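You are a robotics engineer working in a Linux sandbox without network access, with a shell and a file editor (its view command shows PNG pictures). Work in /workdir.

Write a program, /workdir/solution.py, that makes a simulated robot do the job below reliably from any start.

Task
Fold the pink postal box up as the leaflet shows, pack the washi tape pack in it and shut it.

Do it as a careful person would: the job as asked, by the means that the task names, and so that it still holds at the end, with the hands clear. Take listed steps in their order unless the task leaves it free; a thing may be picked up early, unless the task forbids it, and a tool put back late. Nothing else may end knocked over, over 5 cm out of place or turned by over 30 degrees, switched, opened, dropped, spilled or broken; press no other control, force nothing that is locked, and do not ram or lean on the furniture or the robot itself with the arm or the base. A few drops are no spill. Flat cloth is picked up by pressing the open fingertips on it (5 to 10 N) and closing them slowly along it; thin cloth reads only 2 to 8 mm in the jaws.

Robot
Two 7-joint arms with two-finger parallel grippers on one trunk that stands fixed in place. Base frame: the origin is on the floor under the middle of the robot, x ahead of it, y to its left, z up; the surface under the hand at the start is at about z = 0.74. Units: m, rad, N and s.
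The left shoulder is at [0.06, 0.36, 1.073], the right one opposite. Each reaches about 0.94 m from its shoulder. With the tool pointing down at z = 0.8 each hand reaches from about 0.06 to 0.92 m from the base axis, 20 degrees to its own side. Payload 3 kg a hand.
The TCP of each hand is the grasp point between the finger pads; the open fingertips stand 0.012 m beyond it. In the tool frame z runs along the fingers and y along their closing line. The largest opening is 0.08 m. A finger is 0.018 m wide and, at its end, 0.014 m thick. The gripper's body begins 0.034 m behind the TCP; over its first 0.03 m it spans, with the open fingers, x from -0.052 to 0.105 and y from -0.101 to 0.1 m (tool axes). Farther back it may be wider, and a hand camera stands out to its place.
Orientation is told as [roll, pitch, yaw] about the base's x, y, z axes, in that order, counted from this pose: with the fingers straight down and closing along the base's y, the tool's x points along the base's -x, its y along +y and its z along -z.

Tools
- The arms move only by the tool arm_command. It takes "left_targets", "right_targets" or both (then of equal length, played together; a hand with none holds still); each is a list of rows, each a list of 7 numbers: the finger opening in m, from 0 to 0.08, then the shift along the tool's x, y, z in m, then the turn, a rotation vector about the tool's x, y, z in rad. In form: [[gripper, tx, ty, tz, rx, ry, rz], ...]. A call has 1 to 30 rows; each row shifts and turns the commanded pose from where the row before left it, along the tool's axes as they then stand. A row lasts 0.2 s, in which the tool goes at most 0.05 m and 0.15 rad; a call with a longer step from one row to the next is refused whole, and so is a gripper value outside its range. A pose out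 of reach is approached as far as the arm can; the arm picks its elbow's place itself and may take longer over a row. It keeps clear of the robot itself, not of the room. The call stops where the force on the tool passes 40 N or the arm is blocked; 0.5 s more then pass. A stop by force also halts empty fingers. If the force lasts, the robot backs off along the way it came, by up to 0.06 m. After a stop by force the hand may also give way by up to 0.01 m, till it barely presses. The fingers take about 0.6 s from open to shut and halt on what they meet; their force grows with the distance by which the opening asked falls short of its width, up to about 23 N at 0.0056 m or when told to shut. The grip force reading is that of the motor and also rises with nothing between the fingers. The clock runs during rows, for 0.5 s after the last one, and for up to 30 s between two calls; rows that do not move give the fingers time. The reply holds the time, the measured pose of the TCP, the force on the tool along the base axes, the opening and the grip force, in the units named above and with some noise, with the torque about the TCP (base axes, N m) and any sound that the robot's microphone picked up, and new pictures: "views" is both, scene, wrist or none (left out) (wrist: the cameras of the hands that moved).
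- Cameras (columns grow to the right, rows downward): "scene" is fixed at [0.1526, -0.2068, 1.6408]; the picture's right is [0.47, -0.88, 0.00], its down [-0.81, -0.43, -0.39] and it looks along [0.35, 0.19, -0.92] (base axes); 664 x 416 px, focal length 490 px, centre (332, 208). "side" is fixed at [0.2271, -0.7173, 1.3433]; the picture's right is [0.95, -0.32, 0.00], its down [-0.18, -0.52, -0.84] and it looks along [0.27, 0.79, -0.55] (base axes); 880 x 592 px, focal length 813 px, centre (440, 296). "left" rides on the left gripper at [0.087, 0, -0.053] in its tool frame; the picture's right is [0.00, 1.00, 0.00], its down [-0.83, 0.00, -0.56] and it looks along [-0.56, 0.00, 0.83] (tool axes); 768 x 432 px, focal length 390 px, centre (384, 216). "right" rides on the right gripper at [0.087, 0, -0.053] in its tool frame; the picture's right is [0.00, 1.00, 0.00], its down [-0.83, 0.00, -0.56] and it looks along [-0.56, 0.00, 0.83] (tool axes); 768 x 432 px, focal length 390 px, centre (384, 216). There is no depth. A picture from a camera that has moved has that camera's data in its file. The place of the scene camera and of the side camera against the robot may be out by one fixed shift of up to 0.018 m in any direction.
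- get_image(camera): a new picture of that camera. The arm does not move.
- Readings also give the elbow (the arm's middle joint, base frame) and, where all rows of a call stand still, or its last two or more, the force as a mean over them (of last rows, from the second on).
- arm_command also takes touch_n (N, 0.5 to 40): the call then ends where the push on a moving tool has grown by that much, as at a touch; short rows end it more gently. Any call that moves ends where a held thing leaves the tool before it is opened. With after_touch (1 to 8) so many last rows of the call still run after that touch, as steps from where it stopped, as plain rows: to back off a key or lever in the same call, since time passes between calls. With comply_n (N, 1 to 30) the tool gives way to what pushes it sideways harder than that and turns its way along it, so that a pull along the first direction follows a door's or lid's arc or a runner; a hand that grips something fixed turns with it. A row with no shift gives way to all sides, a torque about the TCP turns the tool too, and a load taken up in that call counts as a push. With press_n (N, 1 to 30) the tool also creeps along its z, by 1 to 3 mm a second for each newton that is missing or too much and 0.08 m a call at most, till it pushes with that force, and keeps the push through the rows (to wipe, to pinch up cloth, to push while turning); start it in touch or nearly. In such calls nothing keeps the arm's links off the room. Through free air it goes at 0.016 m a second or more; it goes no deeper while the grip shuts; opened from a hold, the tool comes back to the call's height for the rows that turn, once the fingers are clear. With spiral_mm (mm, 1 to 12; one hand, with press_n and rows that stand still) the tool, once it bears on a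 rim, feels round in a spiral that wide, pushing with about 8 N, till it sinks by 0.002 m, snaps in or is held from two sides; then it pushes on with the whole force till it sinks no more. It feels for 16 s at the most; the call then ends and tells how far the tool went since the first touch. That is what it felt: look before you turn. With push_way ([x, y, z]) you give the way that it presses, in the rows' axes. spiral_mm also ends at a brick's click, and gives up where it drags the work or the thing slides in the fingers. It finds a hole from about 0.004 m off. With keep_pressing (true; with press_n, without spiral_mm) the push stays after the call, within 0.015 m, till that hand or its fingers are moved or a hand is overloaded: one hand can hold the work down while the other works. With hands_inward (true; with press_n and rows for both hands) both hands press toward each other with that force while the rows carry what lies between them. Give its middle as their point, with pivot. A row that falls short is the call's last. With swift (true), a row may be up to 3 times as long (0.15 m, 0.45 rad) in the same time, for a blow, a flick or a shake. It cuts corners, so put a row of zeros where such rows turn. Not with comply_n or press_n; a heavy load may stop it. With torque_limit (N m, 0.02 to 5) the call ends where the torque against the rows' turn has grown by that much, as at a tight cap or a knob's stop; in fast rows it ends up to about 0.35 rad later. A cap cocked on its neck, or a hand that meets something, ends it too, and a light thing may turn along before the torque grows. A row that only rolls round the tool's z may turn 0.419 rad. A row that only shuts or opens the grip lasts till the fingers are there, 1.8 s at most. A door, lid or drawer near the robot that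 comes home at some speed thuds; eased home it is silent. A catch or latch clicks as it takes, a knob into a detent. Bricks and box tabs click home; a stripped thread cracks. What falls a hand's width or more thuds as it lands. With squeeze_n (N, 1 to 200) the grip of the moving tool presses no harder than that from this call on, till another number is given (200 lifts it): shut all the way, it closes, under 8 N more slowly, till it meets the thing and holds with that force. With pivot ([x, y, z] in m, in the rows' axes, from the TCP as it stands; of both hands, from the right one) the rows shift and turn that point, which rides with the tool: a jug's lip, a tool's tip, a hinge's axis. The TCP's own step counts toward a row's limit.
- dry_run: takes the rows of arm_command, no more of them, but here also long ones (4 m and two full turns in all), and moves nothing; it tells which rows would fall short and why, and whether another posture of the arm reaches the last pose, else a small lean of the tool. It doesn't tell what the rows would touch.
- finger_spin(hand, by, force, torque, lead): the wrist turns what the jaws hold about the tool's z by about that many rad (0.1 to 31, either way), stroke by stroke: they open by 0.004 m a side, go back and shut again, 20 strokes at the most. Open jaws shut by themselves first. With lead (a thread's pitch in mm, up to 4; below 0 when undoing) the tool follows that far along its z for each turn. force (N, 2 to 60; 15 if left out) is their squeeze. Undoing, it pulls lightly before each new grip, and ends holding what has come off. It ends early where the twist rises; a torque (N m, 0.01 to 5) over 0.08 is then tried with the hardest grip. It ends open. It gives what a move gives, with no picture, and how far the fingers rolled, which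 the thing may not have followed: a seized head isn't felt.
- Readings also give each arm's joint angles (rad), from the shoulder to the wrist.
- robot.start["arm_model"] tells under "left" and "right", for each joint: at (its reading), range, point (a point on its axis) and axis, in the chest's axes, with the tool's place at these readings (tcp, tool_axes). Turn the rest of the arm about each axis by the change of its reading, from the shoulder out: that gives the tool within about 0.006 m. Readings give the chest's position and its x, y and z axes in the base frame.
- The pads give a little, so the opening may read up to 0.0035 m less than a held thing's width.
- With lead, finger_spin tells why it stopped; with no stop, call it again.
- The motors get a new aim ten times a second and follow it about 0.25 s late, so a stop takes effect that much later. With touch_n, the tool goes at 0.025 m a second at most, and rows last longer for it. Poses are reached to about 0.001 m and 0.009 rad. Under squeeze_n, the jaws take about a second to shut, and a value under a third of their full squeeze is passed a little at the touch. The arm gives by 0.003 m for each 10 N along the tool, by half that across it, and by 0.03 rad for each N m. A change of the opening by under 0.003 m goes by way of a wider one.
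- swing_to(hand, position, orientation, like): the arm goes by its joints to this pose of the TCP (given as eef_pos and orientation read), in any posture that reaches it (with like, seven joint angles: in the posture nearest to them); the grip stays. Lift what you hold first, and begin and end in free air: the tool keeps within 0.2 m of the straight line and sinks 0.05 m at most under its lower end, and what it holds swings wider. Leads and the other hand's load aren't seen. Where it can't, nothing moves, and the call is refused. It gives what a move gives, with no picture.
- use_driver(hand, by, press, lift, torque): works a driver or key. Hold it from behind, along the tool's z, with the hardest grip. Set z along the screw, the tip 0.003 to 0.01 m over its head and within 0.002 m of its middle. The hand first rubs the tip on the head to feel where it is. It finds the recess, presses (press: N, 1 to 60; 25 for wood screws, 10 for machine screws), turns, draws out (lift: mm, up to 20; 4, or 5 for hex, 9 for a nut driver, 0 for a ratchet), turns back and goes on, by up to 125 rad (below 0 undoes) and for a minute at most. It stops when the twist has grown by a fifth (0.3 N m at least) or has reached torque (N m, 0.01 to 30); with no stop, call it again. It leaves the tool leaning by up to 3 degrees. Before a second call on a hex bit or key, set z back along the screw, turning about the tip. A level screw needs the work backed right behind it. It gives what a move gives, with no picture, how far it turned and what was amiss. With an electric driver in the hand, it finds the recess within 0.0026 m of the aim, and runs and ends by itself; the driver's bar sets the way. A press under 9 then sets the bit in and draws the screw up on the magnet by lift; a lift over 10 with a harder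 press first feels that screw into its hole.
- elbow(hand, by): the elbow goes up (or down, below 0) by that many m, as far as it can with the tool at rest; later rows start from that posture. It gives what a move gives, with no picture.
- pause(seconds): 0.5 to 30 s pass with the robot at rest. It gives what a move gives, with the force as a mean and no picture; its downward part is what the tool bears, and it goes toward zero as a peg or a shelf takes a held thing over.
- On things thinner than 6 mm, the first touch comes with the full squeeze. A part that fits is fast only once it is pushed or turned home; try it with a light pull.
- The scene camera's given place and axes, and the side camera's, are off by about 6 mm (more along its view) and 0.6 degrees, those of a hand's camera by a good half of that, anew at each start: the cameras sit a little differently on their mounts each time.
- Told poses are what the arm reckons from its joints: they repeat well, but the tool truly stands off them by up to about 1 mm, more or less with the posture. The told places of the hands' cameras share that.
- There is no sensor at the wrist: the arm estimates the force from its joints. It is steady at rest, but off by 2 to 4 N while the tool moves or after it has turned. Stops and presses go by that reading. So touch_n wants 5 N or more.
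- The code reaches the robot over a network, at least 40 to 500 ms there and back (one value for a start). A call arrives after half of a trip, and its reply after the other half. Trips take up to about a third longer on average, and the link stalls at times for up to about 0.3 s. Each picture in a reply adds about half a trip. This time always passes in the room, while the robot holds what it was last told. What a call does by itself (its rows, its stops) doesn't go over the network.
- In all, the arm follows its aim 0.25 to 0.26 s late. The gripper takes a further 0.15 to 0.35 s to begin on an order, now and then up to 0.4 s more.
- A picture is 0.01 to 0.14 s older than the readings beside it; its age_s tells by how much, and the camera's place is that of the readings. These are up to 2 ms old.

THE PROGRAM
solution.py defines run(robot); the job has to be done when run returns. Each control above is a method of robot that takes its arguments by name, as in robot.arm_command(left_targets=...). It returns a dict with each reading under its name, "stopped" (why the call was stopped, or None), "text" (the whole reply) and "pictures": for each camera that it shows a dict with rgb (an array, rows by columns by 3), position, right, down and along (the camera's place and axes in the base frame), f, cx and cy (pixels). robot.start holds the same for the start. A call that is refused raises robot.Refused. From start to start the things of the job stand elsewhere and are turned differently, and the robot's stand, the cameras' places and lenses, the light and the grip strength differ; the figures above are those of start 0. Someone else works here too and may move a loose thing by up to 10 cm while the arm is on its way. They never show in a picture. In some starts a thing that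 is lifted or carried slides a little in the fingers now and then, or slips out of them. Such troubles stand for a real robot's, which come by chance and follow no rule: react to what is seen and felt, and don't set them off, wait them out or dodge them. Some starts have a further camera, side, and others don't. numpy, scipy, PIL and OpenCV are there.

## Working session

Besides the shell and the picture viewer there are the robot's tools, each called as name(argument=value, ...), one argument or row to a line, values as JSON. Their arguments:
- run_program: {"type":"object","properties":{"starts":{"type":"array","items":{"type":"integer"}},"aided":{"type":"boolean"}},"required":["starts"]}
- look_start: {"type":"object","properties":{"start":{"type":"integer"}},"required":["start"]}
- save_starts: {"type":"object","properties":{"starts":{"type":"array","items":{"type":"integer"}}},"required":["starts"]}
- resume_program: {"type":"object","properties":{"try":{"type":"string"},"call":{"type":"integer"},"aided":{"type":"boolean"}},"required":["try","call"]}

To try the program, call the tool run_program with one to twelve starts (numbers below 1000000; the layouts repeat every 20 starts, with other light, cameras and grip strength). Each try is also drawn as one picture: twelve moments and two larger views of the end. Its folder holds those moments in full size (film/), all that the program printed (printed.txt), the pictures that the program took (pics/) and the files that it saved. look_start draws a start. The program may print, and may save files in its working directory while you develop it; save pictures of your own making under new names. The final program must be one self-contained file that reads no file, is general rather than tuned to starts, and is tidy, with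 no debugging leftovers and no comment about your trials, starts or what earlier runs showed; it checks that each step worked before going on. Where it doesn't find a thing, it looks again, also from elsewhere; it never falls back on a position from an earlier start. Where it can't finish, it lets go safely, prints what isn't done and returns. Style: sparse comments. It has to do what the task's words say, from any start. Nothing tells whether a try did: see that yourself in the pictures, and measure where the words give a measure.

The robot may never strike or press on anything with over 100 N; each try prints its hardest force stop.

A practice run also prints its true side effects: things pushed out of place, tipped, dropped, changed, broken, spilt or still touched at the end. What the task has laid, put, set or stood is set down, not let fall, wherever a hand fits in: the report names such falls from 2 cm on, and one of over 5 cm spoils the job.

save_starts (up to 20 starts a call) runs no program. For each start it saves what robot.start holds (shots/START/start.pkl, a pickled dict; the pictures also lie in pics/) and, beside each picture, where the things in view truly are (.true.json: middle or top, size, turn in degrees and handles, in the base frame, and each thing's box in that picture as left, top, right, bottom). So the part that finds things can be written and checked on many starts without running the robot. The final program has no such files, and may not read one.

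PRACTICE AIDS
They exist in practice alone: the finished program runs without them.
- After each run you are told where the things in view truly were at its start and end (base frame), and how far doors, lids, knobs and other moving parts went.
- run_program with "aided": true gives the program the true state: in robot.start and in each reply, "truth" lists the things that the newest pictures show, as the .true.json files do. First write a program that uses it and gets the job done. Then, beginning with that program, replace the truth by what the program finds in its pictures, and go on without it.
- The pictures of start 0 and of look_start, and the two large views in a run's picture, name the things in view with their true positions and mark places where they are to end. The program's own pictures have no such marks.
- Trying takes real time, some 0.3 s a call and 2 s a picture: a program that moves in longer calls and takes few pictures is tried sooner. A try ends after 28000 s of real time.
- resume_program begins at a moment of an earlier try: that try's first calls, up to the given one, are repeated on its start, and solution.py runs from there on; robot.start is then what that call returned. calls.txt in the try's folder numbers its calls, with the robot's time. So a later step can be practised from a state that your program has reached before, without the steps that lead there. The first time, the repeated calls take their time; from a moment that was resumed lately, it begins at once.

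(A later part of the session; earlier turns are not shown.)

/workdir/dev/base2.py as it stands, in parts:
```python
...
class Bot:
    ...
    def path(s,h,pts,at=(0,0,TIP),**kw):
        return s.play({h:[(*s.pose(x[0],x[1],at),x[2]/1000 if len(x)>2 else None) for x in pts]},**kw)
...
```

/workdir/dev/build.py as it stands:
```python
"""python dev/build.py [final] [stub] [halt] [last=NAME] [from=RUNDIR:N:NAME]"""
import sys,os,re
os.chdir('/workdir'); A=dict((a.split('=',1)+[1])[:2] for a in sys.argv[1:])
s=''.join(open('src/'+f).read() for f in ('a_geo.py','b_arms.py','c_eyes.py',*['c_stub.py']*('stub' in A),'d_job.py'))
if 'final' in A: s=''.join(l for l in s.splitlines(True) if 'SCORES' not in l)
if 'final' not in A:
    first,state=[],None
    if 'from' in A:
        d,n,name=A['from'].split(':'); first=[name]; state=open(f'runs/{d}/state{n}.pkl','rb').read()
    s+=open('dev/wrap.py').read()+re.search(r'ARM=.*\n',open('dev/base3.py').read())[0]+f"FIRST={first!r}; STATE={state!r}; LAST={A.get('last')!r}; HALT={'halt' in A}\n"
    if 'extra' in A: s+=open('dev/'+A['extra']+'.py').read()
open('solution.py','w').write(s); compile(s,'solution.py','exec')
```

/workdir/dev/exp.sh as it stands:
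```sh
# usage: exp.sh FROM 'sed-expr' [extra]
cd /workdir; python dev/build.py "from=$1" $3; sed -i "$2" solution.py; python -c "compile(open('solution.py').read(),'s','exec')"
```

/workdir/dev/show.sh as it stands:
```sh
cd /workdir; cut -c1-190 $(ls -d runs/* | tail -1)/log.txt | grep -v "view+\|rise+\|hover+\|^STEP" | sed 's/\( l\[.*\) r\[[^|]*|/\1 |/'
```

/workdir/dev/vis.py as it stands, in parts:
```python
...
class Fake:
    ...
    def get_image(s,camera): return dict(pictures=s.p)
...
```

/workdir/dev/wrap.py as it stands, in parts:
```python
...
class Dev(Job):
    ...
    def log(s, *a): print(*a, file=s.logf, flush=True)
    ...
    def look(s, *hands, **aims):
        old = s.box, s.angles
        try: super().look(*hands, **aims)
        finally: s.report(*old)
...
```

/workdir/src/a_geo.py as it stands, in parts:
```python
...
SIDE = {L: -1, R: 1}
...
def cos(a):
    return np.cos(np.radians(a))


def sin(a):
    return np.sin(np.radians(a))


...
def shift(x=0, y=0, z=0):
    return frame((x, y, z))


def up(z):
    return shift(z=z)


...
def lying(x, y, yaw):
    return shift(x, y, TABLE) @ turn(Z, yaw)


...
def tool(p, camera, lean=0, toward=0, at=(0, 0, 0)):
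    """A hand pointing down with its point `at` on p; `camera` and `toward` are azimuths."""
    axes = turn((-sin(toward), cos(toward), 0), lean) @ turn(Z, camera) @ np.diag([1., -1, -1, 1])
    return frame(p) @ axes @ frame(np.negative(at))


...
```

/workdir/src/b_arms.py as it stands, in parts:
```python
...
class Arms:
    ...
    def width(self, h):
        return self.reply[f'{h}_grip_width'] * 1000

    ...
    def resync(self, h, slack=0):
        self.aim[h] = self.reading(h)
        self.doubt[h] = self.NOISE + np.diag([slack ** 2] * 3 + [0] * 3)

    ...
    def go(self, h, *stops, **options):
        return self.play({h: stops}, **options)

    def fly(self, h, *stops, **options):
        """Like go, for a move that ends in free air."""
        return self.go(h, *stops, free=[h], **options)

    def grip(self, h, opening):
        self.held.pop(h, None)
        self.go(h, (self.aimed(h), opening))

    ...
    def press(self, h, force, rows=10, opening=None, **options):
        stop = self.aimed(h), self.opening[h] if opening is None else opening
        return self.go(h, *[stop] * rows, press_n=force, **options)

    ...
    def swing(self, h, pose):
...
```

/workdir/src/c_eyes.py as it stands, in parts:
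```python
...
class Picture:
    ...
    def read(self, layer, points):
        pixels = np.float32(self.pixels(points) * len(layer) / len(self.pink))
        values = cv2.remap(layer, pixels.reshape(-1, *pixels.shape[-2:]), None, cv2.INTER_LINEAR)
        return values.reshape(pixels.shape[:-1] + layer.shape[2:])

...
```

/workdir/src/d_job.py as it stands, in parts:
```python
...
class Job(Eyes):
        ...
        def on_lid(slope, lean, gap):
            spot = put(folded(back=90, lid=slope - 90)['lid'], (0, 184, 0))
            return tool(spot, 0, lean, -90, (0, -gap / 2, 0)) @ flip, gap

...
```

```bash
cd /workdir && sh dev/show.sh
```

```text
  384 LOOK 0.98 moved[-2.0 -12.7 -1.0] lid=82 tuck=109 ERR[0.6 3.4 -0.4] lid=82(85) tuck=109(91)
  388 LOOK 0.98 moved[1.1 -2.5 0.1] ERR[1.8 0.9 -0.3] tuck=109(91)
  389:690 shut_lid+28 l[-1 -46 68] e[-0.8 -1.4 -0.2] F[-3 0 4] g45.6 |[-2 -1 1] 0/0
  390:692 shut_lid+29 l[0 -50 36] e[-0.2 0.3 0.3] F[-4 -1 6] g45.9 |[-2 -1 1] 0/0 lid=98 tuck=80
  391:694 shut_lid+30 l[0 -44 39] e[-0.1 -1.0 0.0] F[-2 -1 5] g30.3 |[-2 -1 1] 0/0 lid=96 back=87 tuck=84
  392:695 shut_lid+31 l[0 -36 42] e[0.2 -1.0 -0.3] F[-3 -1 6] g14.3 |[-2 -1 1] 0/0 lid=93 back=89 tuck=86
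  393:696 shut_lid+32 l[0 -43 41] e[-0.5 0.1 -0.7] F[-3 -1 4] g30.3 |[-2 -1 1] 0/0
  394:727 shut_lid+33 pause l[0 -42 42] e[-0.4 0.2 -0.6] F[-3 1 4] g30.3 |[-2 -1 1] 0/0
  395:729 shut_lid+34 l[-1 -43 171] e[-0.6 -0.1 -0.9] F[-3 -1 4] g30.3 |[-2 -1 1] 0/0
  401 LOOK 0.98 moved[0.2 9.4 -1.9] back=89 lid=90 tuck=101 ERR[2.0 10.3 -2.2] lid=90(93) tuck=101(86)
DONE
{'back': 89.2, 'lid': 93.0, 'tuck': 86.3, 'left wing': 92.9, 'right wing': 94.8}
```

```bash
cd /workdir && python - <<'E'
import sys; sys.path.insert(0,'dev'); from ed import *
J("""            self.go(h, on_lid(183, 25, 46), step=4)
            self.go(h, *[on_lid(183, 25, gap) for gap in range(42, 28, -4)])
            self.go(h, *[on_lid(183, 25, gap) for gap in range(26, 13, -4)])
            self.go(h, on_lid(181, 25, 30))
""","""            self.go(h, *[on_lid(181, 25, gap) for gap in (*range(46, 13, -4), 14, 14, 22, 30)], step=4)
""")
E
sh dev/exp.sh "099_start101:381:shutting" 's/for _ in range(10):/for _ in range(1):/; s/^LID0 = -4/LID0 = 85/' extra=rs
```

```text
(no output)
```

resume_program(
  try="102_start101",
  call=391,
  aided=true,
)

```text
start 101: the program ran to its end; ended at 735 s after 17 calls; force stops 0; side effects: none; picture: runs/105_start101/film.png
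truly, at the start (base frame, m): pink postal box middle [0.486, -0.123, 0.741], turned -97.0 degrees; washi tape pack middle [0.45, 0.088, 0.751], turned 9.0 degrees; pink postal box inside top [0.49, -0.124, 0.742], turned -97.0 degrees; pink postal box right lid wing middle [0.629, -0.241, 0.741], turned to 0.0 degrees (shut 90.0, open 0.0); pink postal box right back ear middle [0.548, -0.243, 0.741], turned to 0.0 degrees (shut 90.0, open 0.0); pink postal box right inner wall middle [0.466, -0.289, 0.741], turned to 0.0 degrees (shut 90.0, open 0.0); pink postal box right wall top middle [0.469, -0.264, 0.741], turned to 0.0 degrees (shut 90.0, open 0.0); pink postal box right outer wall middle [0.472, -0.237, 0.741], turned to -0.0 degrees (shut 90.0, open 0.0); pink postal box left inner wall middle [0.506, 0.043, 0.741], turned to -0.0 degrees (shut 90.0, open 0.0); pink postal box lid middle [0.639, -0.141, 0.741], turned to -0.0 degrees (shut 90.0, open 0.0); letter peg middle [0.58, -0.55, 0.767], turned -90.0 degrees; leaflet middle [0.834, -0.165, 0.873], turned -90.0 degrees; pink postal box back wall middle [0.563, -0.132, 0.741], turned to -0.0 degrees (shut 90.0, open 0.0); pink postal box tuck flap middle [0.711, -0.15, 0.741], turned to -0.0 degrees (shut 90.0, open 0.0); pink postal box left wall top middle [0.503, 0.017, 0.741], turned to -0.0 degrees (shut 90.0, open 0.0); letter peg middle [0.525, -0.55, 0.767], turned -90.0 degrees
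truly, at the end (base frame, m): pink postal box left wall top middle [0.413, 0.012, 0.789], turned to 87.8 degrees (shut 90.0, open 0.0); pink postal box right wall top middle [0.457, -0.16, 0.789], turned to 88.9 degrees (shut 90.0, open 0.0); pink postal box left lid wing middle [0.416, 0.005, 0.778], turned to 92.9 degrees (shut 90.0, open 0.0); pink postal box left outer wall middle [0.412, 0.014, 0.765], turned to 89.4 degrees (shut 90.0, open 0.0); pink postal box right lid wing middle [0.457, -0.152, 0.778], turned to 94.8 degrees (shut 90.0, open 0.0); pink postal box left back ear middle [0.444, 0.02, 0.765], turned to 89.4 degrees (shut 90.0, open 0.0); pink postal box left inner wall middle [0.413, 0.009, 0.766], turned to 91.3 degrees (shut 90.0, open 0.0); pink postal box right back ear middle [0.488, -0.152, 0.765], turned to 89.4 degrees (shut 90.0, open 0.0); pink postal box right outer wall middle [0.457, -0.162, 0.765], turned to 89.4 degrees (shut 90.0, open 0.0); pink postal box right inner wall middle [0.456, -0.157, 0.766], turned to 90.2 degrees (shut 90.0, open 0.0); pink postal box lid middle [0.44, -0.073, 0.795], turned to 88.4 degrees (shut 90.0, open 0.0); pink postal box tuck flap middle [0.388, -0.087, 0.781], turned to 89.3 degrees (shut 90.0, open 0.0); pink postal box back wall middle [0.489, -0.06, 0.765], turned to 84.6 degrees (shut 90.0, open 0.0); pink postal box front wall middle [0.383, -0.088, 0.765], turned to 89.8 degrees (shut 90.0, open 0.0); letter peg middle [0.525, -0.55, 0.767], turned -90.0 degrees; letter peg middle [0.47, -0.55, 0.767], turned -90.0 degrees
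truly, parts that move: pink postal box right lid wing turns from 90 (shut) to 0 (open) degrees: 0 at the start, 0 to 94.8 on the way, 94.8 at the end; pink postal box right back ear turns from 90 (shut) to 0 (open) degrees: 0 at the start, 0 to 89.4 on the way, 89.4 at the end; pink postal box right inner wall turns from 90 (shut) to 0 (open) degrees: 0 at the start, 0 to 90.2 on the way, 90.2 at the end; pink postal box right wall top turns from 90 (shut) to 0 (open) degrees: 0 at the start, 0 to 88.9 on the way, 88.9 at the end; pink postal box right outer wall turns from 90 (shut) to 0 (open) degrees: -0 at the start, -0 to 89.4 on the way, 89.4 at the end; pink postal box left inner wall turns from 90 (shut) to 0 (open) degrees: -0 at the start, -0 to 91.3 on the way, 91.3 at the end; pink postal box lid turns from 90 (shut) to 0 (open) degrees: -0 at the start, -0 to 95.7 on the way, 88.4 at the end; pink postal box back wall turns from 90 (shut) to 0 (open) degrees: -0 at the start, -0 to 84.6 on the way, 84.6 at the end
```

```bash
cd /workdir && sh dev/show.sh; sh dev/exp.sh "099_start101:348:folding the tuck" 's/for _ in range(10):/for _ in range(2):/' extra=rs
```

```text
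  384 LOOK 0.98 moved[-1.4 -12.9 -1.0] lid=82 tuck=105 ERR[-0.4 -10.9 -1.4] lid=82(85) tuck=105(91)
  388 LOOK 0.98 moved[0.5 -2.2 0.1] ERR[0.1 -13.1 -1.3] tuck=104(91)
  389:690 shut_lid+28 l[0 -46 69] e[0.5 -1.1 0.9] F[-3 -1 4] g45.6 |[0 13 1] 1/0
  390:695 shut_lid+29 l[1 -43 42] e[0.9 0.1 0.0] F[-2 1 5] g30.6 |[0 13 1] 1/0 lid=96 tuck=83
  391:725 shut_lid+30 pause l[1 -42 42] e[0.9 0.3 0.1] F[-4 0 5] g30.6 |[0 13 1] 1/0
  392:727 shut_lid+31 l[-1 -43 172] e[-0.6 -0.2 -0.1] F[-2 -1 2] g30.6 |[0 13 1] 1/0 lid=88 tuck=89
  398 LOOK 0.98 moved[-0.8 16.6 0.7] back=87 tuck=113 ERR[-0.3 3.5 -0.6] lid=84(88) tuck=113(89)
SAID shutting the lid: not done yet
UNFINISHED shutting the lid
{'back': 84.6, 'lid': 88.4, 'tuck': 89.3, 'left wing': 92.9, 'right wing': 94.8}
```

resume_program(
  try="087_start101",
  call=338,
  aided=true,
)

```text
start 101: the program ran to its end; ended at 679 s after 50 calls; force stops 0; side effects: none; picture: runs/106_start101/film.png
truly, at the start (base frame, m): pink postal box middle [0.486, -0.123, 0.741], turned -97.0 degrees; washi tape pack middle [0.45, 0.088, 0.751], turned 9.0 degrees; pink postal box inside top [0.49, -0.124, 0.742], turned -97.0 degrees; pink postal box right lid wing middle [0.629, -0.241, 0.741], turned to 0.0 degrees (shut 90.0, open 0.0); pink postal box right back ear middle [0.548, -0.243, 0.741], turned to 0.0 degrees (shut 90.0, open 0.0); pink postal box right inner wall middle [0.466, -0.289, 0.741], turned to 0.0 degrees (shut 90.0, open 0.0); pink postal box right wall top middle [0.469, -0.264, 0.741], turned to 0.0 degrees (shut 90.0, open 0.0); pink postal box right outer wall middle [0.472, -0.237, 0.741], turned to -0.0 degrees (shut 90.0, open 0.0); pink postal box left inner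 wall middle [0.506, 0.043, 0.741], turned to -0.0 degrees (shut 90.0, open 0.0); pink postal box lid middle [0.639, -0.141, 0.741], turned to -0.0 degrees (shut 90.0, open 0.0); letter peg middle [0.58, -0.55, 0.767], turned -90.0 degrees; leaflet middle [0.834, -0.165, 0.873], turned -90.0 degrees; pink postal box back wall middle [0.563, -0.132, 0.741], turned to -0.0 degrees (shut 90.0, open 0.0); pink postal box tuck flap middle [0.711, -0.15, 0.741], turned to -0.0 degrees (shut 90.0, open 0.0); pink postal box left wall top middle [0.503, 0.017, 0.741], turned to -0.0 degrees (shut 90.0, open 0.0); letter peg middle [0.525, -0.55, 0.767], turned -90.0 degrees
truly, at the end (base frame, m): pink postal box middle [0.436, -0.076, 0.741], turned -76.0 degrees; washi tape pack middle [0.437, -0.075, 0.752], turned -75.0 degrees; pink postal box inside top [0.44, -0.075, 0.742], turned -76.0 degrees; pink postal box left wall top middle [0.415, 0.01, 0.789], turned to 87.9 degrees (shut 90.0, open 0.0); pink postal box right wall top middle [0.458, -0.162, 0.789], turned to 89.9 degrees (shut 90.0, open 0.0); pink postal box left outer wall middle [0.414, 0.012, 0.765], turned to 89.4 degrees (shut 90.0, open 0.0); pink postal box right outer wall middle [0.459, -0.164, 0.765], turned to 89.5 degrees (shut 90.0, open 0.0); pink postal box left lid wing middle [0.414, 0.002, 0.772], turned to 93.0 degrees (shut 90.0, open 0.0); pink postal box left inner wall middle [0.415, 0.007, 0.766], turned to 91.3 degrees (shut 90.0, open 0.0); pink postal box right lid wing middle [0.454, -0.155, 0.772], turned to 94.9 degrees (shut 90.0, open 0.0); pink postal box right inner wall middle [0.457, -0.16, 0.765], turned to 90.3 degrees (shut 90.0, open 0.0); pink postal box lid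 middle [0.437, -0.076, 0.79], turned to 88.2 degrees (shut 90.0, open 0.0); pink postal box back wall middle [0.488, -0.063, 0.765], turned to 91.0 degrees (shut 90.0, open 0.0); pink postal box tuck flap middle [0.386, -0.089, 0.769], turned to 91.2 degrees (shut 90.0, open 0.0); pink postal box front wall middle [0.384, -0.089, 0.765], turned to 89.5 degrees (shut 90.0, open 0.0); letter peg middle [0.525, -0.55, 0.767], turned -90.0 degrees
truly, parts that move: pink postal box right lid wing turns from 90 (shut) to 0 (open) degrees: 0 at the start, 0 to 95.2 on the way, 94.9 at the end; pink postal box right back ear turns from 90 (shut) to 0 (open) degrees: 0 at the start, 0 to 89.6 on the way, 89.5 at the end; pink postal box right inner wall turns from 90 (shut) to 0 (open) degrees: 0 at the start, 0 to 90.5 on the way, 90.3 at the end; pink postal box right wall top turns from 90 (shut) to 0 (open) degrees: 0 at the start, 0 to 90.3 on the way, 89.9 at the end; pink postal box right outer wall turns from 90 (shut) to 0 (open) degrees: -0 at the start, -0 to 90.1 on the way, 89.5 at the end; pink postal box left inner wall turns from 90 (shut) to 0 (open) degrees: -0 at the start, -0 to 91.3 on the way, 91.3 at the end; pink postal box lid turns from 90 (shut) to 0 (open) degrees: -0 at the start, -71.9 to 88.2 on the way, 88.2 at the end; pink postal box back wall turns from 90 (shut) to 0 (open) degrees: -0 at the start, -0 to 91.6 on the way, 91 at the end
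```

```bash
cd /workdir && sh dev/show.sh | tail -22
```

```text
  363:606 raise_lid+15 l[-45 139 151] e[-0.1 0.5 -0.1] F[-5 0 4] g1.4 |[-1 -2 1] -0/0 tuck=11
  364:609 raise_lid+16 l[-45 153 110] e[0.0 0.5 0.4] F[-2 -1 5] g1.4 |[-1 -1 1] -0/0 lid=-65 back=84 tuck=80
  365:610 raise_lid+17 l[-47 140 112] e[-1.9 4.0 1.6] F[-6 6 6] g1.4 |[-1 -4 1] 1/0 lid=-72 back=92
  366:612 raise_lid+18 l[-45 128 101] e[-0.4 0.7 0.7] F[-4 0 4] g1.4 |[-1 -2 1] -0/0 tuck=122
  367:615 raise_lid+19 pause l[-46 128 101] e[-0.6 0.6 0.6] F[-3 1 5] g1.4 |[-1 -2 1] -0/0
  368:618 raise_lid+20 l[-46 1 167] e[-0.7 0.6 1.5] F[-4 4 8] g1.4 |[-1 -3 1] -0/0 lid=14 tuck=39
  369:626 raise_lid+21 pause l[-46 1 167] e[-0.7 0.4 1.4] F[-3 3 9] g1.4 |[-1 -3 1] -0/0
  370:628 raise_lid+22 l[-45 36 170] e[-0.5 -0.8 1.2] F[-3 -1 7] g1.4 |[0 -2 1] -0/0 lid=-5 tuck=57
  371:629 raise_lid+23 l[-45 37 169] e[-0.5 0.2 0.0] F[-2 0 4] g30.3 |[-1 -2 1] -0/0
  372:631 raise_lid+24 l[-145 4 213] e[-0.1 -0.4 -0.5] F[-1 0 3] g30.3 |[-1 -2 1] -0/0
  373:632 release+3 r[88 -33 31] e[0.4 -0.4 -0.1] F[0 -1 1] g30.3 |[-1 -2 1] -0/0
  381 LOOK 0.94 moved[0.4 -0.1 -0.5] back=89 lid=-1 tuck=55 ERR[1.7 1.5 -0.2] lid=-1(-5)
  386 LOOK 0.93 moved[0.5 -0.4 0.1] ERR[2.2 1.1 -0.1]
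  387:658 shut_lid+18 l[0 61 170] e[0.0 -0.7 -0.1] F[-5 -1 4] g34.3 |[-2 -1 1] 0/0
  388:660 shut_lid+19 l[0 42 137] e[0.2 -0.5 1.4] F[-4 0 8] g19.4 |[-2 -1 1] 0/0 lid=0 tuck=129
  389:663 shut_lid+21 l[0 -32 67] e[0.4 -0.3 0.8] F[-1 -1 4] g19.7 |[-2 4 1] 0/0 lid=72 tuck=122
  390:665 shut_lid+23 l[0 -57 50] e[0.2 0.4 1.2] F[-5 0 6] g56.1 |[-2 1 1] -1/0 lid=88 tuck=92
  391:671 shut_lid+30 pause l[0 -57 49] e[0.0 0.4 0.8] F[-4 0 5] g56.1 |[-2 1 1] -1/0
  392:672 shut_lid+31 l[0 -57 179] e[-0.1 0.3 0.2] F[-3 0 3] g56.1 |[-2 1 1] -1/0
  398 LOOK 0.99 moved[0.1 2.1 -0.9] lid=94 tuck=90 ERR[1.8 1.3 0.1] lid=94(88)
DONE
{'back': 91.0, 'lid': 88.2, 'tuck': 91.2, 'left wing': 93.0, 'right wing': 94.9}
```

```bash
cd /workdir && python - <<'E'
import sys; sys.path.insert(0,'dev'); from ed import *
J("on_lid(181, 25, gap) for","on_lid(183.5, 25, gap) for")
E
sh dev/exp.sh "099_start101:381:shutting" 's/for _ in range(10):/for _ in range(1):/; s/^LID0 = -4/LID0 = 85/' extra=rs
```

```text
(no output)
```

resume_program(
  try="102_start101",
  call=391,
  aided=true,
)

```text
start 101: the program ran to its end; ended at 736 s after 17 calls; force stops 0; side effects: none; picture: runs/107_start101/film.png
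truly, at the start (base frame, m): pink postal box middle [0.486, -0.123, 0.741], turned -97.0 degrees; washi tape pack middle [0.45, 0.088, 0.751], turned 9.0 degrees; pink postal box inside top [0.49, -0.124, 0.742], turned -97.0 degrees; pink postal box right lid wing middle [0.629, -0.241, 0.741], turned to 0.0 degrees (shut 90.0, open 0.0); pink postal box right back ear middle [0.548, -0.243, 0.741], turned to 0.0 degrees (shut 90.0, open 0.0); pink postal box right inner wall middle [0.466, -0.289, 0.741], turned to 0.0 degrees (shut 90.0, open 0.0); pink postal box right wall top middle [0.469, -0.264, 0.741], turned to 0.0 degrees (shut 90.0, open 0.0); pink postal box right outer wall middle [0.472, -0.237, 0.741], turned to -0.0 degrees (shut 90.0, open 0.0); pink postal box left inner wall middle [0.506, 0.043, 0.741], turned to -0.0 degrees (shut 90.0, open 0.0); pink postal box lid middle [0.639, -0.141, 0.741], turned to -0.0 degrees (shut 90.0, open 0.0); letter peg middle [0.58, -0.55, 0.767], turned -90.0 degrees; leaflet middle [0.834, -0.165, 0.873], turned -90.0 degrees; pink postal box back wall middle [0.563, -0.132, 0.741], turned to -0.0 degrees (shut 90.0, open 0.0); pink postal box tuck flap middle [0.711, -0.15, 0.741], turned to -0.0 degrees (shut 90.0, open 0.0); pink postal box left wall top middle [0.503, 0.017, 0.741], turned to -0.0 degrees (shut 90.0, open 0.0); letter peg middle [0.525, -0.55, 0.767], turned -90.0 degrees
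truly, at the end (base frame, m): pink postal box inside top [0.436, -0.076, 0.742], turned -77.0 degrees; pink postal box left wall top middle [0.412, 0.01, 0.789], turned to 87.8 degrees (shut 90.0, open 0.0); pink postal box right wall top middle [0.451, -0.163, 0.789], turned to 88.9 degrees (shut 90.0, open 0.0); pink postal box left outer wall middle [0.412, 0.012, 0.765], turned to 89.4 degrees (shut 90.0, open 0.0); pink postal box right outer wall middle [0.452, -0.166, 0.765], turned to 89.4 degrees (shut 90.0, open 0.0); pink postal box left inner wall middle [0.413, 0.007, 0.766], turned to 91.3 degrees (shut 90.0, open 0.0); pink postal box right inner wall middle [0.451, -0.161, 0.766], turned to 90.3 degrees (shut 90.0, open 0.0); pink postal box lid middle [0.434, -0.076, 0.787], turned to 93.0 degrees (shut 90.0, open 0.0); pink postal box back wall middle [0.484, -0.065, 0.765], turned to 89.3 degrees (shut 90.0, open 0.0); pink postal box front wall middle [0.38, -0.088, 0.765], turned to 91.4 degrees (shut 90.0, open 0.0); letter peg middle [0.525, -0.55, 0.767], turned -90.0 degrees; letter peg middle [0.47, -0.55, 0.767], turned -90.0 degrees; letter rack middle [0.525, -0.55, 0.75], turned -90.0 degrees; letter peg middle [0.58, -0.55, 0.767], turned -90.0 degrees; leaflet middle [0.834, -0.165, 0.873], turned -90.0 degrees
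truly, parts that move: pink postal box right lid wing turns from 90 (shut) to 0 (open) degrees: 0 at the start, 0 to 94.8 on the way, 94.8 at the end; pink postal box right back ear turns from 90 (shut) to 0 (open) degrees: 0 at the start, 0 to 89.5 on the way, 89.5 at the end; pink postal box right inner wall turns from 90 (shut) to 0 (open) degrees: 0 at the start, 0 to 90.3 on the way, 90.3 at the end; pink postal box right wall top turns from 90 (shut) to 0 (open) degrees: 0 at the start, 0 to 88.9 on the way, 88.9 at the end; pink postal box right outer wall turns from 90 (shut) to 0 (open) degrees: -0 at the start, -0 to 89.4 on the way, 89.4 at the end; pink postal box left inner wall turns from 90 (shut) to 0 (open) degrees: -0 at the start, -0 to 91.3 on the way, 91.3 at the end; pink postal box lid turns from 90 (shut) to 0 (open) degrees: -0 at the start, -0 to 93.1 on the way, 93 at the end; pink postal box back wall turns from 90 (shut) to 0 (open) degrees: -0 at the start, -0 to 89.3 on the way, 89.3 at the end
```

```bash
cd /workdir && sh dev/show.sh; grep -B8 -A6 "limit" runs/099_start101/log.txt | cut -c1-200
```

```text
  384 LOOK 0.98 moved[-1.4 -12.9 -1.0] lid=82 tuck=105 ERR[-0.4 -10.9 -1.4] lid=82(85) tuck=105(91)
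  388 LOOK 0.98 moved[0.5 -2.2 0.1] ERR[0.0 -13.1 -1.3] tuck=104(91)
  389:690 shut_lid+28 l[0 -46 69] e[-0.1 -1.4 0.3] F[-3 -1 5] g45.6 |[0 13 1] 1/0
  390:696 shut_lid+29 l[0 -42 39] e[-0.2 0.6 0.4] F[-3 2 7] g30.6 |[0 13 1] 1/0 lid=93 back=89 tuck=86
  391:726 shut_lid+30 pause l[0 -43 39] e[-0.2 0.1 0.4] F[-3 1 8] g30.6 |[0 13 1] 1/0
  392:728 shut_lid+31 l[-1 -42 168] e[-0.8 0.6 -0.8] F[-3 1 4] g30.3 |[0 13 1] 1/0
  398 LOOK 0.98 moved[0.0 11.7 -1.0] back=89 lid=90 tuck=99 ERR[0.3 -1.4 -2.3] lid=90(93) tuck=99(86)
DONE
{'back': 89.3, 'lid': 93.0, 'tuck': 86.3, 'left wing': 92.9, 'right wing': 94.8}
  69:111 hover+3 swing_to |[0 -1 1] 0/0
  72 LOOK 0.96 moved[-0.1 0.7 0.1] ERR[-0.1 1.6 -0.2]
  73:113 fold_front+10 r[17 32 10] e[0.1 0.4 -0.2] F[-1 3 -2] g79.9 |[0 -2 1] 0/0
  74:114 fold_front+11 r[17 31 7] e[0.1 -0.4 -3.2] F[2 -2 16] g79.9 |[0 -2 1] 0/0
  76 LOOK 0.98 moved[0.1 -0.8 -0.1] ERR[0.0 0.8 -0.3]
  77:116 fold_front+16 l[-185 24 235] e[-0.7 -0.6 0.5] F[-1 -1 3] g29.9 |[0 0 1] 0/0
  78:118 fold_front+17 swing_to |[0 0 1] 0/0
  79:121 fold_front+18 l[-39.5 -113.8 -12.2] e[0.5 0.7 0.2] F[-4 -2 2] g29.9 |[0 0 1] 0/0
  80:123 fold_front+20 l[-40.2 -104.8 -8.0] e[-0.2 -5.0 -13.7] F[-3 -1 3] g29.9 |[-1 2 1] -1/0 !!stopped in row 7 (right hand): the force on the tool passed its limit at 40 N (the readings are from af
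TROUBLE stopped in row 7 (right hand): the force on the tool passed its limit at 40 N (the readings are from after the stop); the commanded pose is now the me
SAID folding the front wall: stopped in row 7 (right hand): the force on the tool passed its limit at 40 N (the readings are from after the stop); the commanded pose is now th
  82:124 withdraw+14 l[-40.1 -105.0 -7.9] e[0.1 -0.2 0.1] F[-4 -2 3] g42.2 |[-1 2 1] -1/0
  83:126 withdraw+17 l[-40 -125 38] e[-0.3 0.8 0.5] F[-2 -2 2] g42.2 |[-1 2 1] -1/0
  84:128 rise+3 l[-41 -126 200] e[-0.7 -1.0 0.0] F[-2 -3 3] g42.2 |[-1 2 1] -1/0
  85:129 withdraw+14 r[16 34 8] e[0.0 0.0 -0.1] F[-1 1 -2] g79.9 |[-1 2 1] -1/0
  86:130 withdraw+17 r[16 64 47] e[-0.1 -0.7 -0.1] F[0 1 -5] g79.9 |[-1 2 1] -1/0
  87:132 rise+3 r[17 64 200] e[0.3 0.1 0.3] F[1 4 -5] g79.9 |[-1 2 1] -1/0
```

```bash
cd /workdir && grep -h "limit" runs/0[789]*/log.txt | grep "^ " | sed 's/ !!stopped/ /; s/the force on the tool passed its limit//' | cut -c1-140 | tail -40; grep -n STEP runs/099_start101/log.txt | head -4 | cut -c1-60
```

```text
  72:120 slide+33 l[-296.2 96.4 -2.0] e[-8.0 -27.0 -0.4] F[-1 2 0] g1.5 r[20.5 -12.7 0.9] e[6.0 9.4 0.2] F[0 0 -1] g0.0 |[-136 42 1] -42/0  
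  102:170 fold_front+20 l[-40.2 -103.0 -3.9] e[-0.2 -3.6 -9.5] F[0 -2 -5] g30.0 |[-1 3 3] 0/2 front=3  in row 9 (right hand):  at 40 N (the 
  398:746 shut_lid+22 l[1 -33 40] e[1.0 -5.0 -38.3] F[3 -4 -3] g18.6 |[-1 19 1] -2/0 tuck=89 lid=90  in row 2 (left hand):  at 40 N (the rea
  416:773 shut_lid+22 l[3 -45 44] e[3.1 -16.9 -34.2] F[3 -4 -2] g18.9 |[0 0 1] 0/0  in row 2 (left hand):  at 43 N (the readings are from af
  433:797 shut_lid+20 l[0 -43 43] e[0.2 -10.3 1.6] F[4 -3 -3] g30.0 |[0 0 1] 0/0  in row 4 (left hand):  at 40 N (the readings are from afte
  59:89 feel+2 l[-157.9 -73.6 0.4] e[-0.3 -0.1 1.9] F[1 0 -1] g5.5 |[0 0 1] 0/0  in row 14 (left hand):  at 40 N (the readings are from afte
  85:136 feel+2 l[-157.6 -69.9 0.3] e[0.2 0.4 1.8] F[0 0 -2] g0.0 |[0 0 1] 0/0  in row 14 (left hand):  at 40 N (the readings are from after
  59:86 slide+33 l[153.9 -50.7 -0.3] e[17.7 -23.8 1.3] F[2 -1 0] g3.4 r[-185.6 32.6 1.3] e[9.3 9.4 0.4] F[-3 2 -1] g0.0 |[-11 -5 1] 8/0  in 
  87:130 slide+33 l[104.1 35.1 0.3] e[15.4 -20.2 2.2] F[-2 0 -1] g0.0 r[-230.0 -6.5 1.0] e[7.3 12.0 0.1] F[3 -1 -1] g0.0 |[-58 18 1] 30/0  i
  135:205 feel+2 r[153.6 72.1 0.5] e[-0.1 0.1 2.0] F[0 -1 2] g13.9 |[0 0 1] 0/0  in row 11 (right hand):  at 40 N (the readings are from aft
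  187:282 fold_front+20 l[-40.3 -104.4 -8.6] e[-0.3 -5.0 -14.2] F[1 -3 -2] g29.9 |[0 2 1] 0/0  in row 7 (right hand):  at 40 N (the readings
  170:342 lift_pack+11 l[-53 208 21] e[0.8 0.0 11.3] F[-3 1 4] g75.5 |[-1 -7 38] 0/39 lbe=-2 tuck=8 lid=-43 back=76  in row 6 (left hand):  
  188:371 lift_pack+12 l[-48 227 22] e[2.4 1.5 6.7] F[-3 0 6] g14.9 |[-12 3 14] -6/13 lbe=-8 tuck=11 lid=-67 lO=-0 back=69  in row 1 (left h
  150:212 fold_front+20 l[-39.8 -104.2 -8.8] e[0.2 -4.9 -14.4] F[-2 1 -1] g30.0 |[-2 1 1] -1/0  in row 7 (right hand):  at 40 N (the reading
  55:100 slide+38 l[137.5 -29.0 0.3] e[1.8 -2.0 0.9] F[0 1 0] g0.0 r[-193.1 25.8 1.3] e[2.3 2.5 0.1] F[0 0 -1] g0.0 |[-30 2 1] 14/0  in row 
  77:140 feel+5 r[-156.6 68.3 0.1] e[0.0 0.1 1.5] F[1 -1 1] g0.0 |[-2 0 1] -0/0  in row 12 (right hand):  at 40 N (the readings are from aft
  49:74 feel+5 l[-158.6 -71.4 0.5] e[0.0 0.0 2.4] F[0 1 0] g14.0 |[4 1 1] 1/0  in row 10 (left hand):  at 40 N (the readings are from after 
  77:120 feel+5 l[-158.5 -70.8 0.1] e[-0.1 -0.3 1.8] F[0 0 1] g0.0 |[-1 -1 1] -0/0  in row 12 (left hand):  at 40 N (the readings are from a
  79:128 fold_front+20 l[-39.9 -103.5 -8.1] e[0.1 -4.2 -13.7] F[2 4 7] g29.9 |[1 4 1] -0/0 front=2  in row 7 (right hand):  at 40 N (the rea
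  110:183 fold_front+23 l[-164 -84 134] e[5.6 -2.6 -4.0] F[6 4 8] g29.9 |[1 2 1] -0/0 lfe=-1 rfe=-1 front=86  in row 12 (right hand):  at 40
  137:226 pleat+8 l[20 -54 40] e[1.5 5.0 13.2] F[1 0 5] g1.4 r[103 93 110] e[1.2 37.4 47.1] F[-2 3 2] g1.7 |[2 0 1] -0/0 back=69 front=89  i
  164:274 pleat+8 l[18 -65 28] e[0.5 -5.0 1.0] F[1 -1 4] g1.7 r[104 63 81] e[2.0 7.1 17.2] F[-1 4 10] g11.0 |[2 -6 1] -1/0 rw=22 rbe=2 lid=1
  49:82 feel+5 l[-157.9 -71.5 0.2] e[0.7 0.2 1.7] F[-1 2 0] g6.9 |[1 -1 1] 1/0  in row 12 (left hand):  at 40 N (the readings are from after
  51:85 feel+5 r[158.6 71.8 0.0] e[0.0 -0.4 1.9] F[0 0 -1] g14.0 |[-4 -1 1] -0/0  in row 12 (right hand):  at 40 N (the readings are from af
  318:620 lift_pack+11 l[-226 -3 20] e[-0.8 1.0 10.0] F[-1 -3 2] g75.0 |[0 -1 1] -0/0  in row 6 (left hand):  at 40 N (the readings are from
  92:151 feel+5 l[-157.7 -69.8 -0.1] e[-0.1 0.2 1.9] F[0 0 -1] g14.0 |[2 0 1] 1/0  in row 11 (left hand):  at 40 N (the readings are from af
  109:179 fold_front+20 l[-40.2 -103.1 -8.3] e[-0.2 -3.7 -13.9] F[-1 -5 -1] g30.0 |[0 4 1] -0/0  in row 8 (right hand):  at 40 N (the readin
  139:228 pleat+8 l[19 -54 37] e[0.8 0.3 9.3] F[-1 -1 0] g2.0 r[103 99 112] e[0.7 4.1 4.6] F[1 5 0] g1.7 |[1 -3 4] -0/3 lid=24 back=47 front
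  51:76 feel+5 r[156.0 68.5 0.2] e[-0.4 0.0 1.6] F[1 1 -1] g10.1 |[-3 0 1] -0/0  in row 12 (right hand):  at 40 N (the readings are from aft
  80:122 fold_front+20 l[-39.6 -102.9 -0.8] e[0.4 -3.1 -6.6] F[3 -3 0] g29.9 |[-1 4 3] -1/2 back=2 front=3  in row 10 (right hand):  at 40 N
  51:83 feel+5 r[159.3 70.2 0.4] e[1.8 0.5 1.9] F[5 1 1] g2.5 |[-5 0 1] 0/0  in row 11 (right hand):  at 40 N (the readings are from after t
  26:47 lift_pack+11 l[-157 188 19] e[0.0 0.2 9.4] F[-1 -1 2] g75.0 |[0 0 1] 0/0  in row 6 (left hand):  at 40 N (the readings are from afte
  49:72 feel+5 l[-158.2 -70.0 0.3] e[-0.3 -0.2 2.1] F[0 1 -1] g0.3 |[1 1 1] 0/0  in row 12 (left hand):  at 40 N (the readings are from afte
  79:112 slide+38 l[-154.2 -67.0 0.7] e[7.2 23.7 0.0] F[-1 0 0] g0.0 r[154.0 68.4 0.6] e[17.5 4.8 0.3] F[0 0 0] g0.0 |[-2 -2 1] 0/0  in row 
  101:148 feel+5 r[158.9 71.9 0.3] e[0.4 0.0 2.0] F[0 0 -1] g0.0 |[0 -1 1] 0/0  in row 11 (right hand):  at 40 N (the readings are from afte
  242:520 fold_side+32 l[-74 -14 38] e[6.4 0.7 25.9] F[-1 2 3] g35.7 |[2 0 1] 0/0 lI=68 lT=50 lO=87  in row 10 (left hand):  at 44 N (the re
  80:123 fold_front+20 l[-40.2 -104.8 -8.0] e[-0.2 -5.0 -13.7] F[-3 -1 3] g29.9 |[-1 2 1] -1/0  in row 7 (right hand):  at 40 N (the reading
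1:STEP finding the box and the pack 0 {'box': [0.0, 0.0, 0.0
10:STEP moving the pack aside 18 {'box': [486.6, -123.9, -96
25:STEP folding the front wall 36 {'box': [486.6, -123.9, -9
90:STEP folding the back wall 117 {'box': [410.8, -145.1, -9
```

```bash
cd /workdir && cat > dev/th.py <<'E'

def run(robot):
    s = Dev(robot)
    vars(s).update(pickle.loads(STATE))
    for h in SIDE: s.resync(h); s.opening[h] = min(80, s.width(h))
    s.box = lying(402, -146, -90)
    s.look(L, R)
    def finger(angle, radius):
        toe = -40, -53.5 - radius * cos(angle), .7 + radius * sin(angle)
        return tool(toe, 90, np.interp(angle, [0, 60], [25, 30]), -90, 8.7 * X)
    thumb = tool((17, 38, 2), -90, 38, 90, -8.7 * X)
    start = finger(-10, 54)
    s.grip(L, 30)
    s.swing(L, shift(-90, 0, 150) @ start)
    s.fly(L, up(50) @ start, shift(0, -4, 16) @ start, start, step=20)
    s.fly(R, up(25) @ thumb)
    for step, off in CASES:
        b = s.T['pink postal box']; s.box = lying(b['centre'][0] * 1000, b['centre'][1] * 1000, b['yaw']) @ shift(0, off)
        s.log('CASE', step, off, s.true.get('front'))
        try:
            s.fly(R, up(3) @ thumb)
            s.press(R, 16, 5, push_way=(-s.aim[R][2, :3]).tolist(), keep_pressing=True)
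            s.go(L, start, finger(-10, 49))
            s.go(L, *[finger(*at) for at in ((-10, 45), (-5, 42.5), (3, 40.5))], step=step)
            s.go(L, *[finger(*at) for at in ((-5, 42.5), (-10, 45))], start, step=2)
        except Trouble as e:
            s.fly(L, start)
        s.fly(R, up(10) @ thumb)
        s.robot.get_image(camera='right')
CASES = [(3, 1), (1, 1), (3, 2), (1, 2), (3, 2), (1, 2), (3, 3), (1, 3)]
E
sh dev/exp.sh "099_start101:36:folding the front" 's/xxxx//' extra=th
```

```text
(no output)
```

resume_program(
  try="099_start101",
  call=72,
  aided=true,
)

```text
start 101: the program ran to its end; ended at 202 s after 63 calls; force stops 1, the hardest at 40 N; side effects: none; picture: runs/108_start101/film.png
truly, at the start (base frame, m): pink postal box middle [0.486, -0.123, 0.741], turned -97.0 degrees; washi tape pack middle [0.45, 0.088, 0.751], turned 9.0 degrees; pink postal box inside top [0.49, -0.124, 0.742], turned -97.0 degrees; pink postal box right lid wing middle [0.629, -0.241, 0.741], turned to 0.0 degrees (shut 90.0, open 0.0); pink postal box right back ear middle [0.548, -0.243, 0.741], turned to 0.0 degrees (shut 90.0, open 0.0); pink postal box right inner wall middle [0.466, -0.289, 0.741], turned to 0.0 degrees (shut 90.0, open 0.0); pink postal box right wall top middle [0.469, -0.264, 0.741], turned to 0.0 degrees (shut 90.0, open 0.0); pink postal box right outer wall middle [0.472, -0.237, 0.741], turned to -0.0 degrees (shut 90.0, open 0.0); pink postal box left inner wall middle [0.506, 0.043, 0.741], turned to -0.0 degrees (shut 90.0, open 0.0); pink postal box lid middle [0.639, -0.141, 0.741], turned to -0.0 degrees (shut 90.0, open 0.0); letter peg middle [0.58, -0.55, 0.767], turned -90.0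 degrees; leaflet middle [0.834, -0.165, 0.873], turned -90.0 degrees; pink postal box back wall middle [0.563, -0.132, 0.741], turned to -0.0 degrees (shut 90.0, open 0.0); pink postal box tuck flap middle [0.711, -0.15, 0.741], turned to -0.0 degrees (shut 90.0, open 0.0); pink postal box left wall top middle [0.503, 0.017, 0.741], turned to -0.0 degrees (shut 90.0, open 0.0); letter peg middle [0.525, -0.55, 0.767], turned -90.0 degrees
truly, at the end (base frame, m): pink postal box middle [0.422, -0.144, 0.741], turned -92.0 degrees; washi tape pack middle [0.667, 0.076, 0.75], turned 0.0 degrees; pink postal box inside top [0.426, -0.144, 0.742], turned -92.0 degrees; pink postal box back wall middle [0.5, -0.146, 0.741], turned to 0.0 degrees (shut 90.0, open 0.0); pink postal box front wall middle [0.345, -0.142, 0.742], turned to 1.3 degrees (shut 90.0, open 0.0); pink postal box left front ear middle [0.349, -0.031, 0.742], turned to 1.0 degrees (shut 90.0, open 0.0); pink postal box right back ear middle [0.495, -0.258, 0.741], turned to 0.6 degrees (shut 90.0, open 0.0); pink postal box right outer wall middle [0.419, -0.259, 0.741], turned to 0.3 degrees (shut 90.0, open 0.0); pink postal box lid middle [0.576, -0.148, 0.741], turned to -0.0 degrees (shut 90.0, open 0.0); pink postal box right wall top middle [0.418, -0.285, 0.741], turned to -0.0 degrees (shut 90.0, open 0.0); pink postal box left back ear middle [0.501, -0.035, 0.741], turned to 0.2 degrees (shut 90.0, open 0.0); pink postal box left outer wall middle [0.425, -0.029, 0.741], turned to 0.1 degrees (shut 90.0, open 0.0); pink postal box right lid wing middle [0.575, -0.248, 0.741], turned to 0.1 degrees (shut 90.0, open 0.0); pink postal box right front ear middle [0.343, -0.253, 0.742],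 turned to -0.0 degrees (shut 90.0, open 0.0); pink postal box left wall top middle [0.426, -0.003, 0.741], turned to -0.0 degrees (shut 90.0, open 0.0); pink postal box right inner wall middle [0.417, -0.311, 0.741], turned to 0.1 degrees (shut 90.0, open 0.0)
truly, parts that move: pink postal box right lid wing turns from 90 (shut) to 0 (open) degrees: 0 at the start, 0 to 0.1 on the way, 0.1 at the end; pink postal box right back ear turns from 90 (shut) to 0 (open) degrees: 0 at the start, 0 to 0.6 on the way, 0.6 at the end; pink postal box right inner wall turns from 90 (shut) to 0 (open) degrees: 0 at the start, 0 to 0.1 on the way, 0.1 at the end; pink postal box right wall top turns from 90 (shut) to 0 (open) degrees: 0 at the start, 0 to 0 on the way, -0 at the end; pink postal box right outer wall turns from 90 (shut) to 0 (open) degrees: -0 at the start, -0 to 0.3 on the way, 0.3 at the end; pink postal box left inner wall turns from 90 (shut) to 0 (open) degrees: -0 at the start, -0 to -0 on the way, -0 at the end; pink postal box lid turns from 90 (shut) to 0 (open) degrees: -0 at the start, -0.1 to -0 on the way, -0 at the end; pink postal box back wall turns from 90 (shut) to 0 (open) degrees: -0 at the start, -0 to 0.7 on the way, 0 at the end
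```

```bash
cd /workdir && sh dev/show.sh | grep "CASE\|limit\|run+22\|run+20" | cut -c1-150
```

```text
CASE 3 1 -0.0
  45:122 run+20 r[17 32 7] e[-0.2 0.6 -2.9] F[2 -2 14] g79.9 |[0 -1 1] 0/0
  47:125 run+22 l[-40.6 -104.0 -1.5] e[-0.6 -2.2 -0.6] F[-4 -7 2] g29.9 |[-1 1 1] -1/0 front=11
CASE 1 1 1.3
  52:132 run+20 r[17 31 7] e[-0.2 0.4 -3.6] F[3 -2 16] g79.9 |[0 -1 1] 0/0
  54:137 run+22 l[-40.5 -103.8 -1.3] e[-0.5 -2.0 -0.4] F[-6 -8 3] g30.3 |[0 1 1] 0/0 front=13
CASE 3 2 1.2
  59:144 run+20 r[17 31 7] e[-0.3 0.0 -3.5] F[2 -3 15] g79.9 |[0 -2 1] 0/0
  61:147 run+22 l[-40.9 -103.8 -1.0] e[-0.9 -2.0 -0.1] F[-4 -8 2] g29.9 |[0 1 1] 0/0 front=14
CASE 1 2 1.2
  66:153 run+20 r[17 31 7] e[0.2 -0.1 -3.2] F[0 -3 16] g79.9 |[0 -2 1] 0/0
  68:158 run+22 l[-41.0 -103.9 -1.8] e[-1.0 -2.1 -0.9] F[-4 -9 2] g29.9 |[0 1 1] 0/0 front=12
CASE 3 2 1.3
  73:165 run+20 r[17 31 7] e[0.0 0.1 -3.5] F[1 -6 16] g79.9 |[0 -2 1] 0/0
  75:167 run+22 l[-40.9 -106.6 -10.2] e[-0.9 -4.8 -9.3] F[-2 -2 3] g29.9 |[0 0 1] 0/0 !!stopped in row 4 (right hand): the force on the tool passed it
CASE 1 2 1.2
  80:172 run+20 r[17 31 7] e[-0.2 0.2 -3.3] F[3 -1 15] g79.9 |[0 -2 1] 0/0
  82:177 run+22 l[-39.7 -104.4 -1.3] e[0.3 -2.6 -0.4] F[-4 -8 0] g29.9 |[-1 -1 1] 0/0 front=13
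CASE 3 3 1.3
  87:183 run+20 r[17 31 7] e[0.1 -0.3 -3.1] F[3 -1 15] g79.9 |[0 -3 1] 0/0
  89:186 run+22 l[-39.5 -104.8 -0.7] e[0.5 -3.0 0.1] F[-4 -8 2] g29.6 |[0 -1 2] -1/1 front=11
CASE 1 3 0.5
  94:193 run+20 r[17 31 8] e[0.1 0.1 -3.3] F[0 -2 14] g79.9 |[0 -3 1] 0/0
  96:198 run+22 l[-39.4 -110.0 -6.7] e[0.6 -8.2 -5.8] F[0 -21 -14] g29.9 |[0 -3 1] 0/0 front=4
```

```bash
cd /workdir && python - <<'E'
s=open('dev/th.py').read()
s=s.replace("start = finger(-10, 54)","start = finger(-17, 54)")
s=s.replace("s.go(L, start, finger(-10, 49))","s.go(L, start, finger(-20, 45), step=3)")
s=s.replace("s.go(L, *[finger(*at) for at in ((-10, 45), (-5, 42.5), (3, 40.5))], step=step)","s.go(L, finger(0, 41.5), step=step); s.go(L, finger(13, 40.5), step=step)")
s=s.replace("((-5, 42.5), (-10, 45))","((0, 41.5), (-20, 43))")
s=s[:s.index('CASES = ')]+"CASES = [(2.5, 3), (2.5, 2), (2.5, 0), (2.5, -2), (2.5, -3), (2.5, 2)]\n"
open('dev/th.py','w').write(s)
E
sh dev/exp.sh "099_start101:36:folding the front" 's/xxxx//' extra=th
```

```text
(no output)
```

resume_program(
  try="099_start101",
  call=72,
  aided=true,
)

```text
start 101: the program ran to its end; ended at 199 s after 55 calls; force stops 0; side effects: none; picture: runs/109_start101/film.png
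truly, at the start (base frame, m): pink postal box middle [0.486, -0.123, 0.741], turned -97.0 degrees; washi tape pack middle [0.45, 0.088, 0.751], turned 9.0 degrees; pink postal box inside top [0.49, -0.124, 0.742], turned -97.0 degrees; pink postal box right lid wing middle [0.629, -0.241, 0.741], turned to 0.0 degrees (shut 90.0, open 0.0); pink postal box right back ear middle [0.548, -0.243, 0.741], turned to 0.0 degrees (shut 90.0, open 0.0); pink postal box right inner wall middle [0.466, -0.289, 0.741], turned to 0.0 degrees (shut 90.0, open 0.0); pink postal box right wall top middle [0.469, -0.264, 0.741], turned to 0.0 degrees (shut 90.0, open 0.0); pink postal box right outer wall middle [0.472, -0.237, 0.741], turned to -0.0 degrees (shut 90.0, open 0.0); pink postal box left inner wall middle [0.506, 0.043, 0.741], turned to -0.0 degrees (shut 90.0, open 0.0); pink postal box lid middle [0.639, -0.141, 0.741], turned to -0.0 degrees (shut 90.0, open 0.0); letter peg middle [0.58, -0.55, 0.767], turned -90.0 degrees; leaflet middle [0.834, -0.165, 0.873], turned -90.0 degrees; pink postal box back wall middle [0.563, -0.132, 0.741], turned to -0.0 degrees (shut 90.0, open 0.0); pink postal box tuck flap middle [0.711, -0.15, 0.741], turned to -0.0 degrees (shut 90.0, open 0.0); pink postal box left wall top middle [0.503, 0.017, 0.741], turned to -0.0 degrees (shut 90.0, open 0.0); letter peg middle [0.525, -0.55, 0.767], turned -90.0 degrees
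truly, at the end (base frame, m): pink postal box middle [0.414, -0.143, 0.741], turned -91.0 degrees; washi tape pack middle [0.667, 0.076, 0.75], turned 0.0 degrees; pink postal box inside top [0.418, -0.144, 0.742], turned -91.0 degrees; pink postal box back wall middle [0.491, -0.145, 0.741], turned to 0.0 degrees (shut 90.0, open 0.0); pink postal box front wall middle [0.336, -0.142, 0.741], turned to -0.0 degrees (shut 90.0, open 0.0); pink postal box left front ear middle [0.34, -0.03, 0.741], turned to 1.1 degrees (shut 90.0, open 0.0); pink postal box right back ear middle [0.487, -0.257, 0.741], turned to 0.3 degrees (shut 90.0, open 0.0); pink postal box right outer wall middle [0.411, -0.258, 0.741], turned to 0.2 degrees (shut 90.0, open 0.0); pink postal box lid middle [0.567, -0.147, 0.741], turned to -0.1 degrees (shut 90.0, open 0.0); pink postal box right wall top middle [0.411, -0.285, 0.741], turned to -0.0 degrees (shut 90.0, open 0.0); pink postal box left back ear middle [0.492, -0.034, 0.741], turned to 0.1 degrees (shut 90.0, open 0.0); pink postal box left outer wall middle [0.416, -0.029, 0.741], turned to 0.1 degrees (shut 90.0, open 0.0); pink postal box right lid wing middle [0.568, -0.247, 0.741], turned to 0.0 degrees (shut 90.0, open 0.0); pink postal box right front ear middle [0.335, -0.253, 0.741], turned to 0.0 degrees (shut 90.0, open 0.0); pink postal box right inner wall middle [0.41, -0.311, 0.741], turned to 0.1 degrees (shut 90.0, open 0.0); pink postal box left wall top middle [0.417, -0.002, 0.741], turned to -0.0 degrees (shut 90.0, open 0.0)
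truly, parts that move: pink postal box right lid wing turns from 90 (shut) to 0 (open) degrees: 0 at the start, 0 to 0 on the way, 0 at the end; pink postal box right back ear turns from 90 (shut) to 0 (open) degrees: 0 at the start, 0 to 0.3 on the way, 0.3 at the end; pink postal box right inner wall turns from 90 (shut) to 0 (open) degrees: 0 at the start, 0 to 0.1 on the way, 0.1 at the end; pink postal box right wall top turns from 90 (shut) to 0 (open) degrees: 0 at the start, 0 to 0 on the way, -0 at the end; pink postal box right outer wall turns from 90 (shut) to 0 (open) degrees: -0 at the start, -0 to 0.2 on the way, 0.2 at the end; pink postal box left inner wall turns from 90 (shut) to 0 (open) degrees: -0 at the start, -0 to -0 on the way, -0 at the end; pink postal box lid turns from 90 (shut) to 0 (open) degrees: -0 at the start, -0.1 to -0 on the way, -0.1 at the end; pink postal box back wall turns from 90 (shut) to 0 (open) degrees: -0 at the start, -0 to 5.4 on the way, 0 at the end
```

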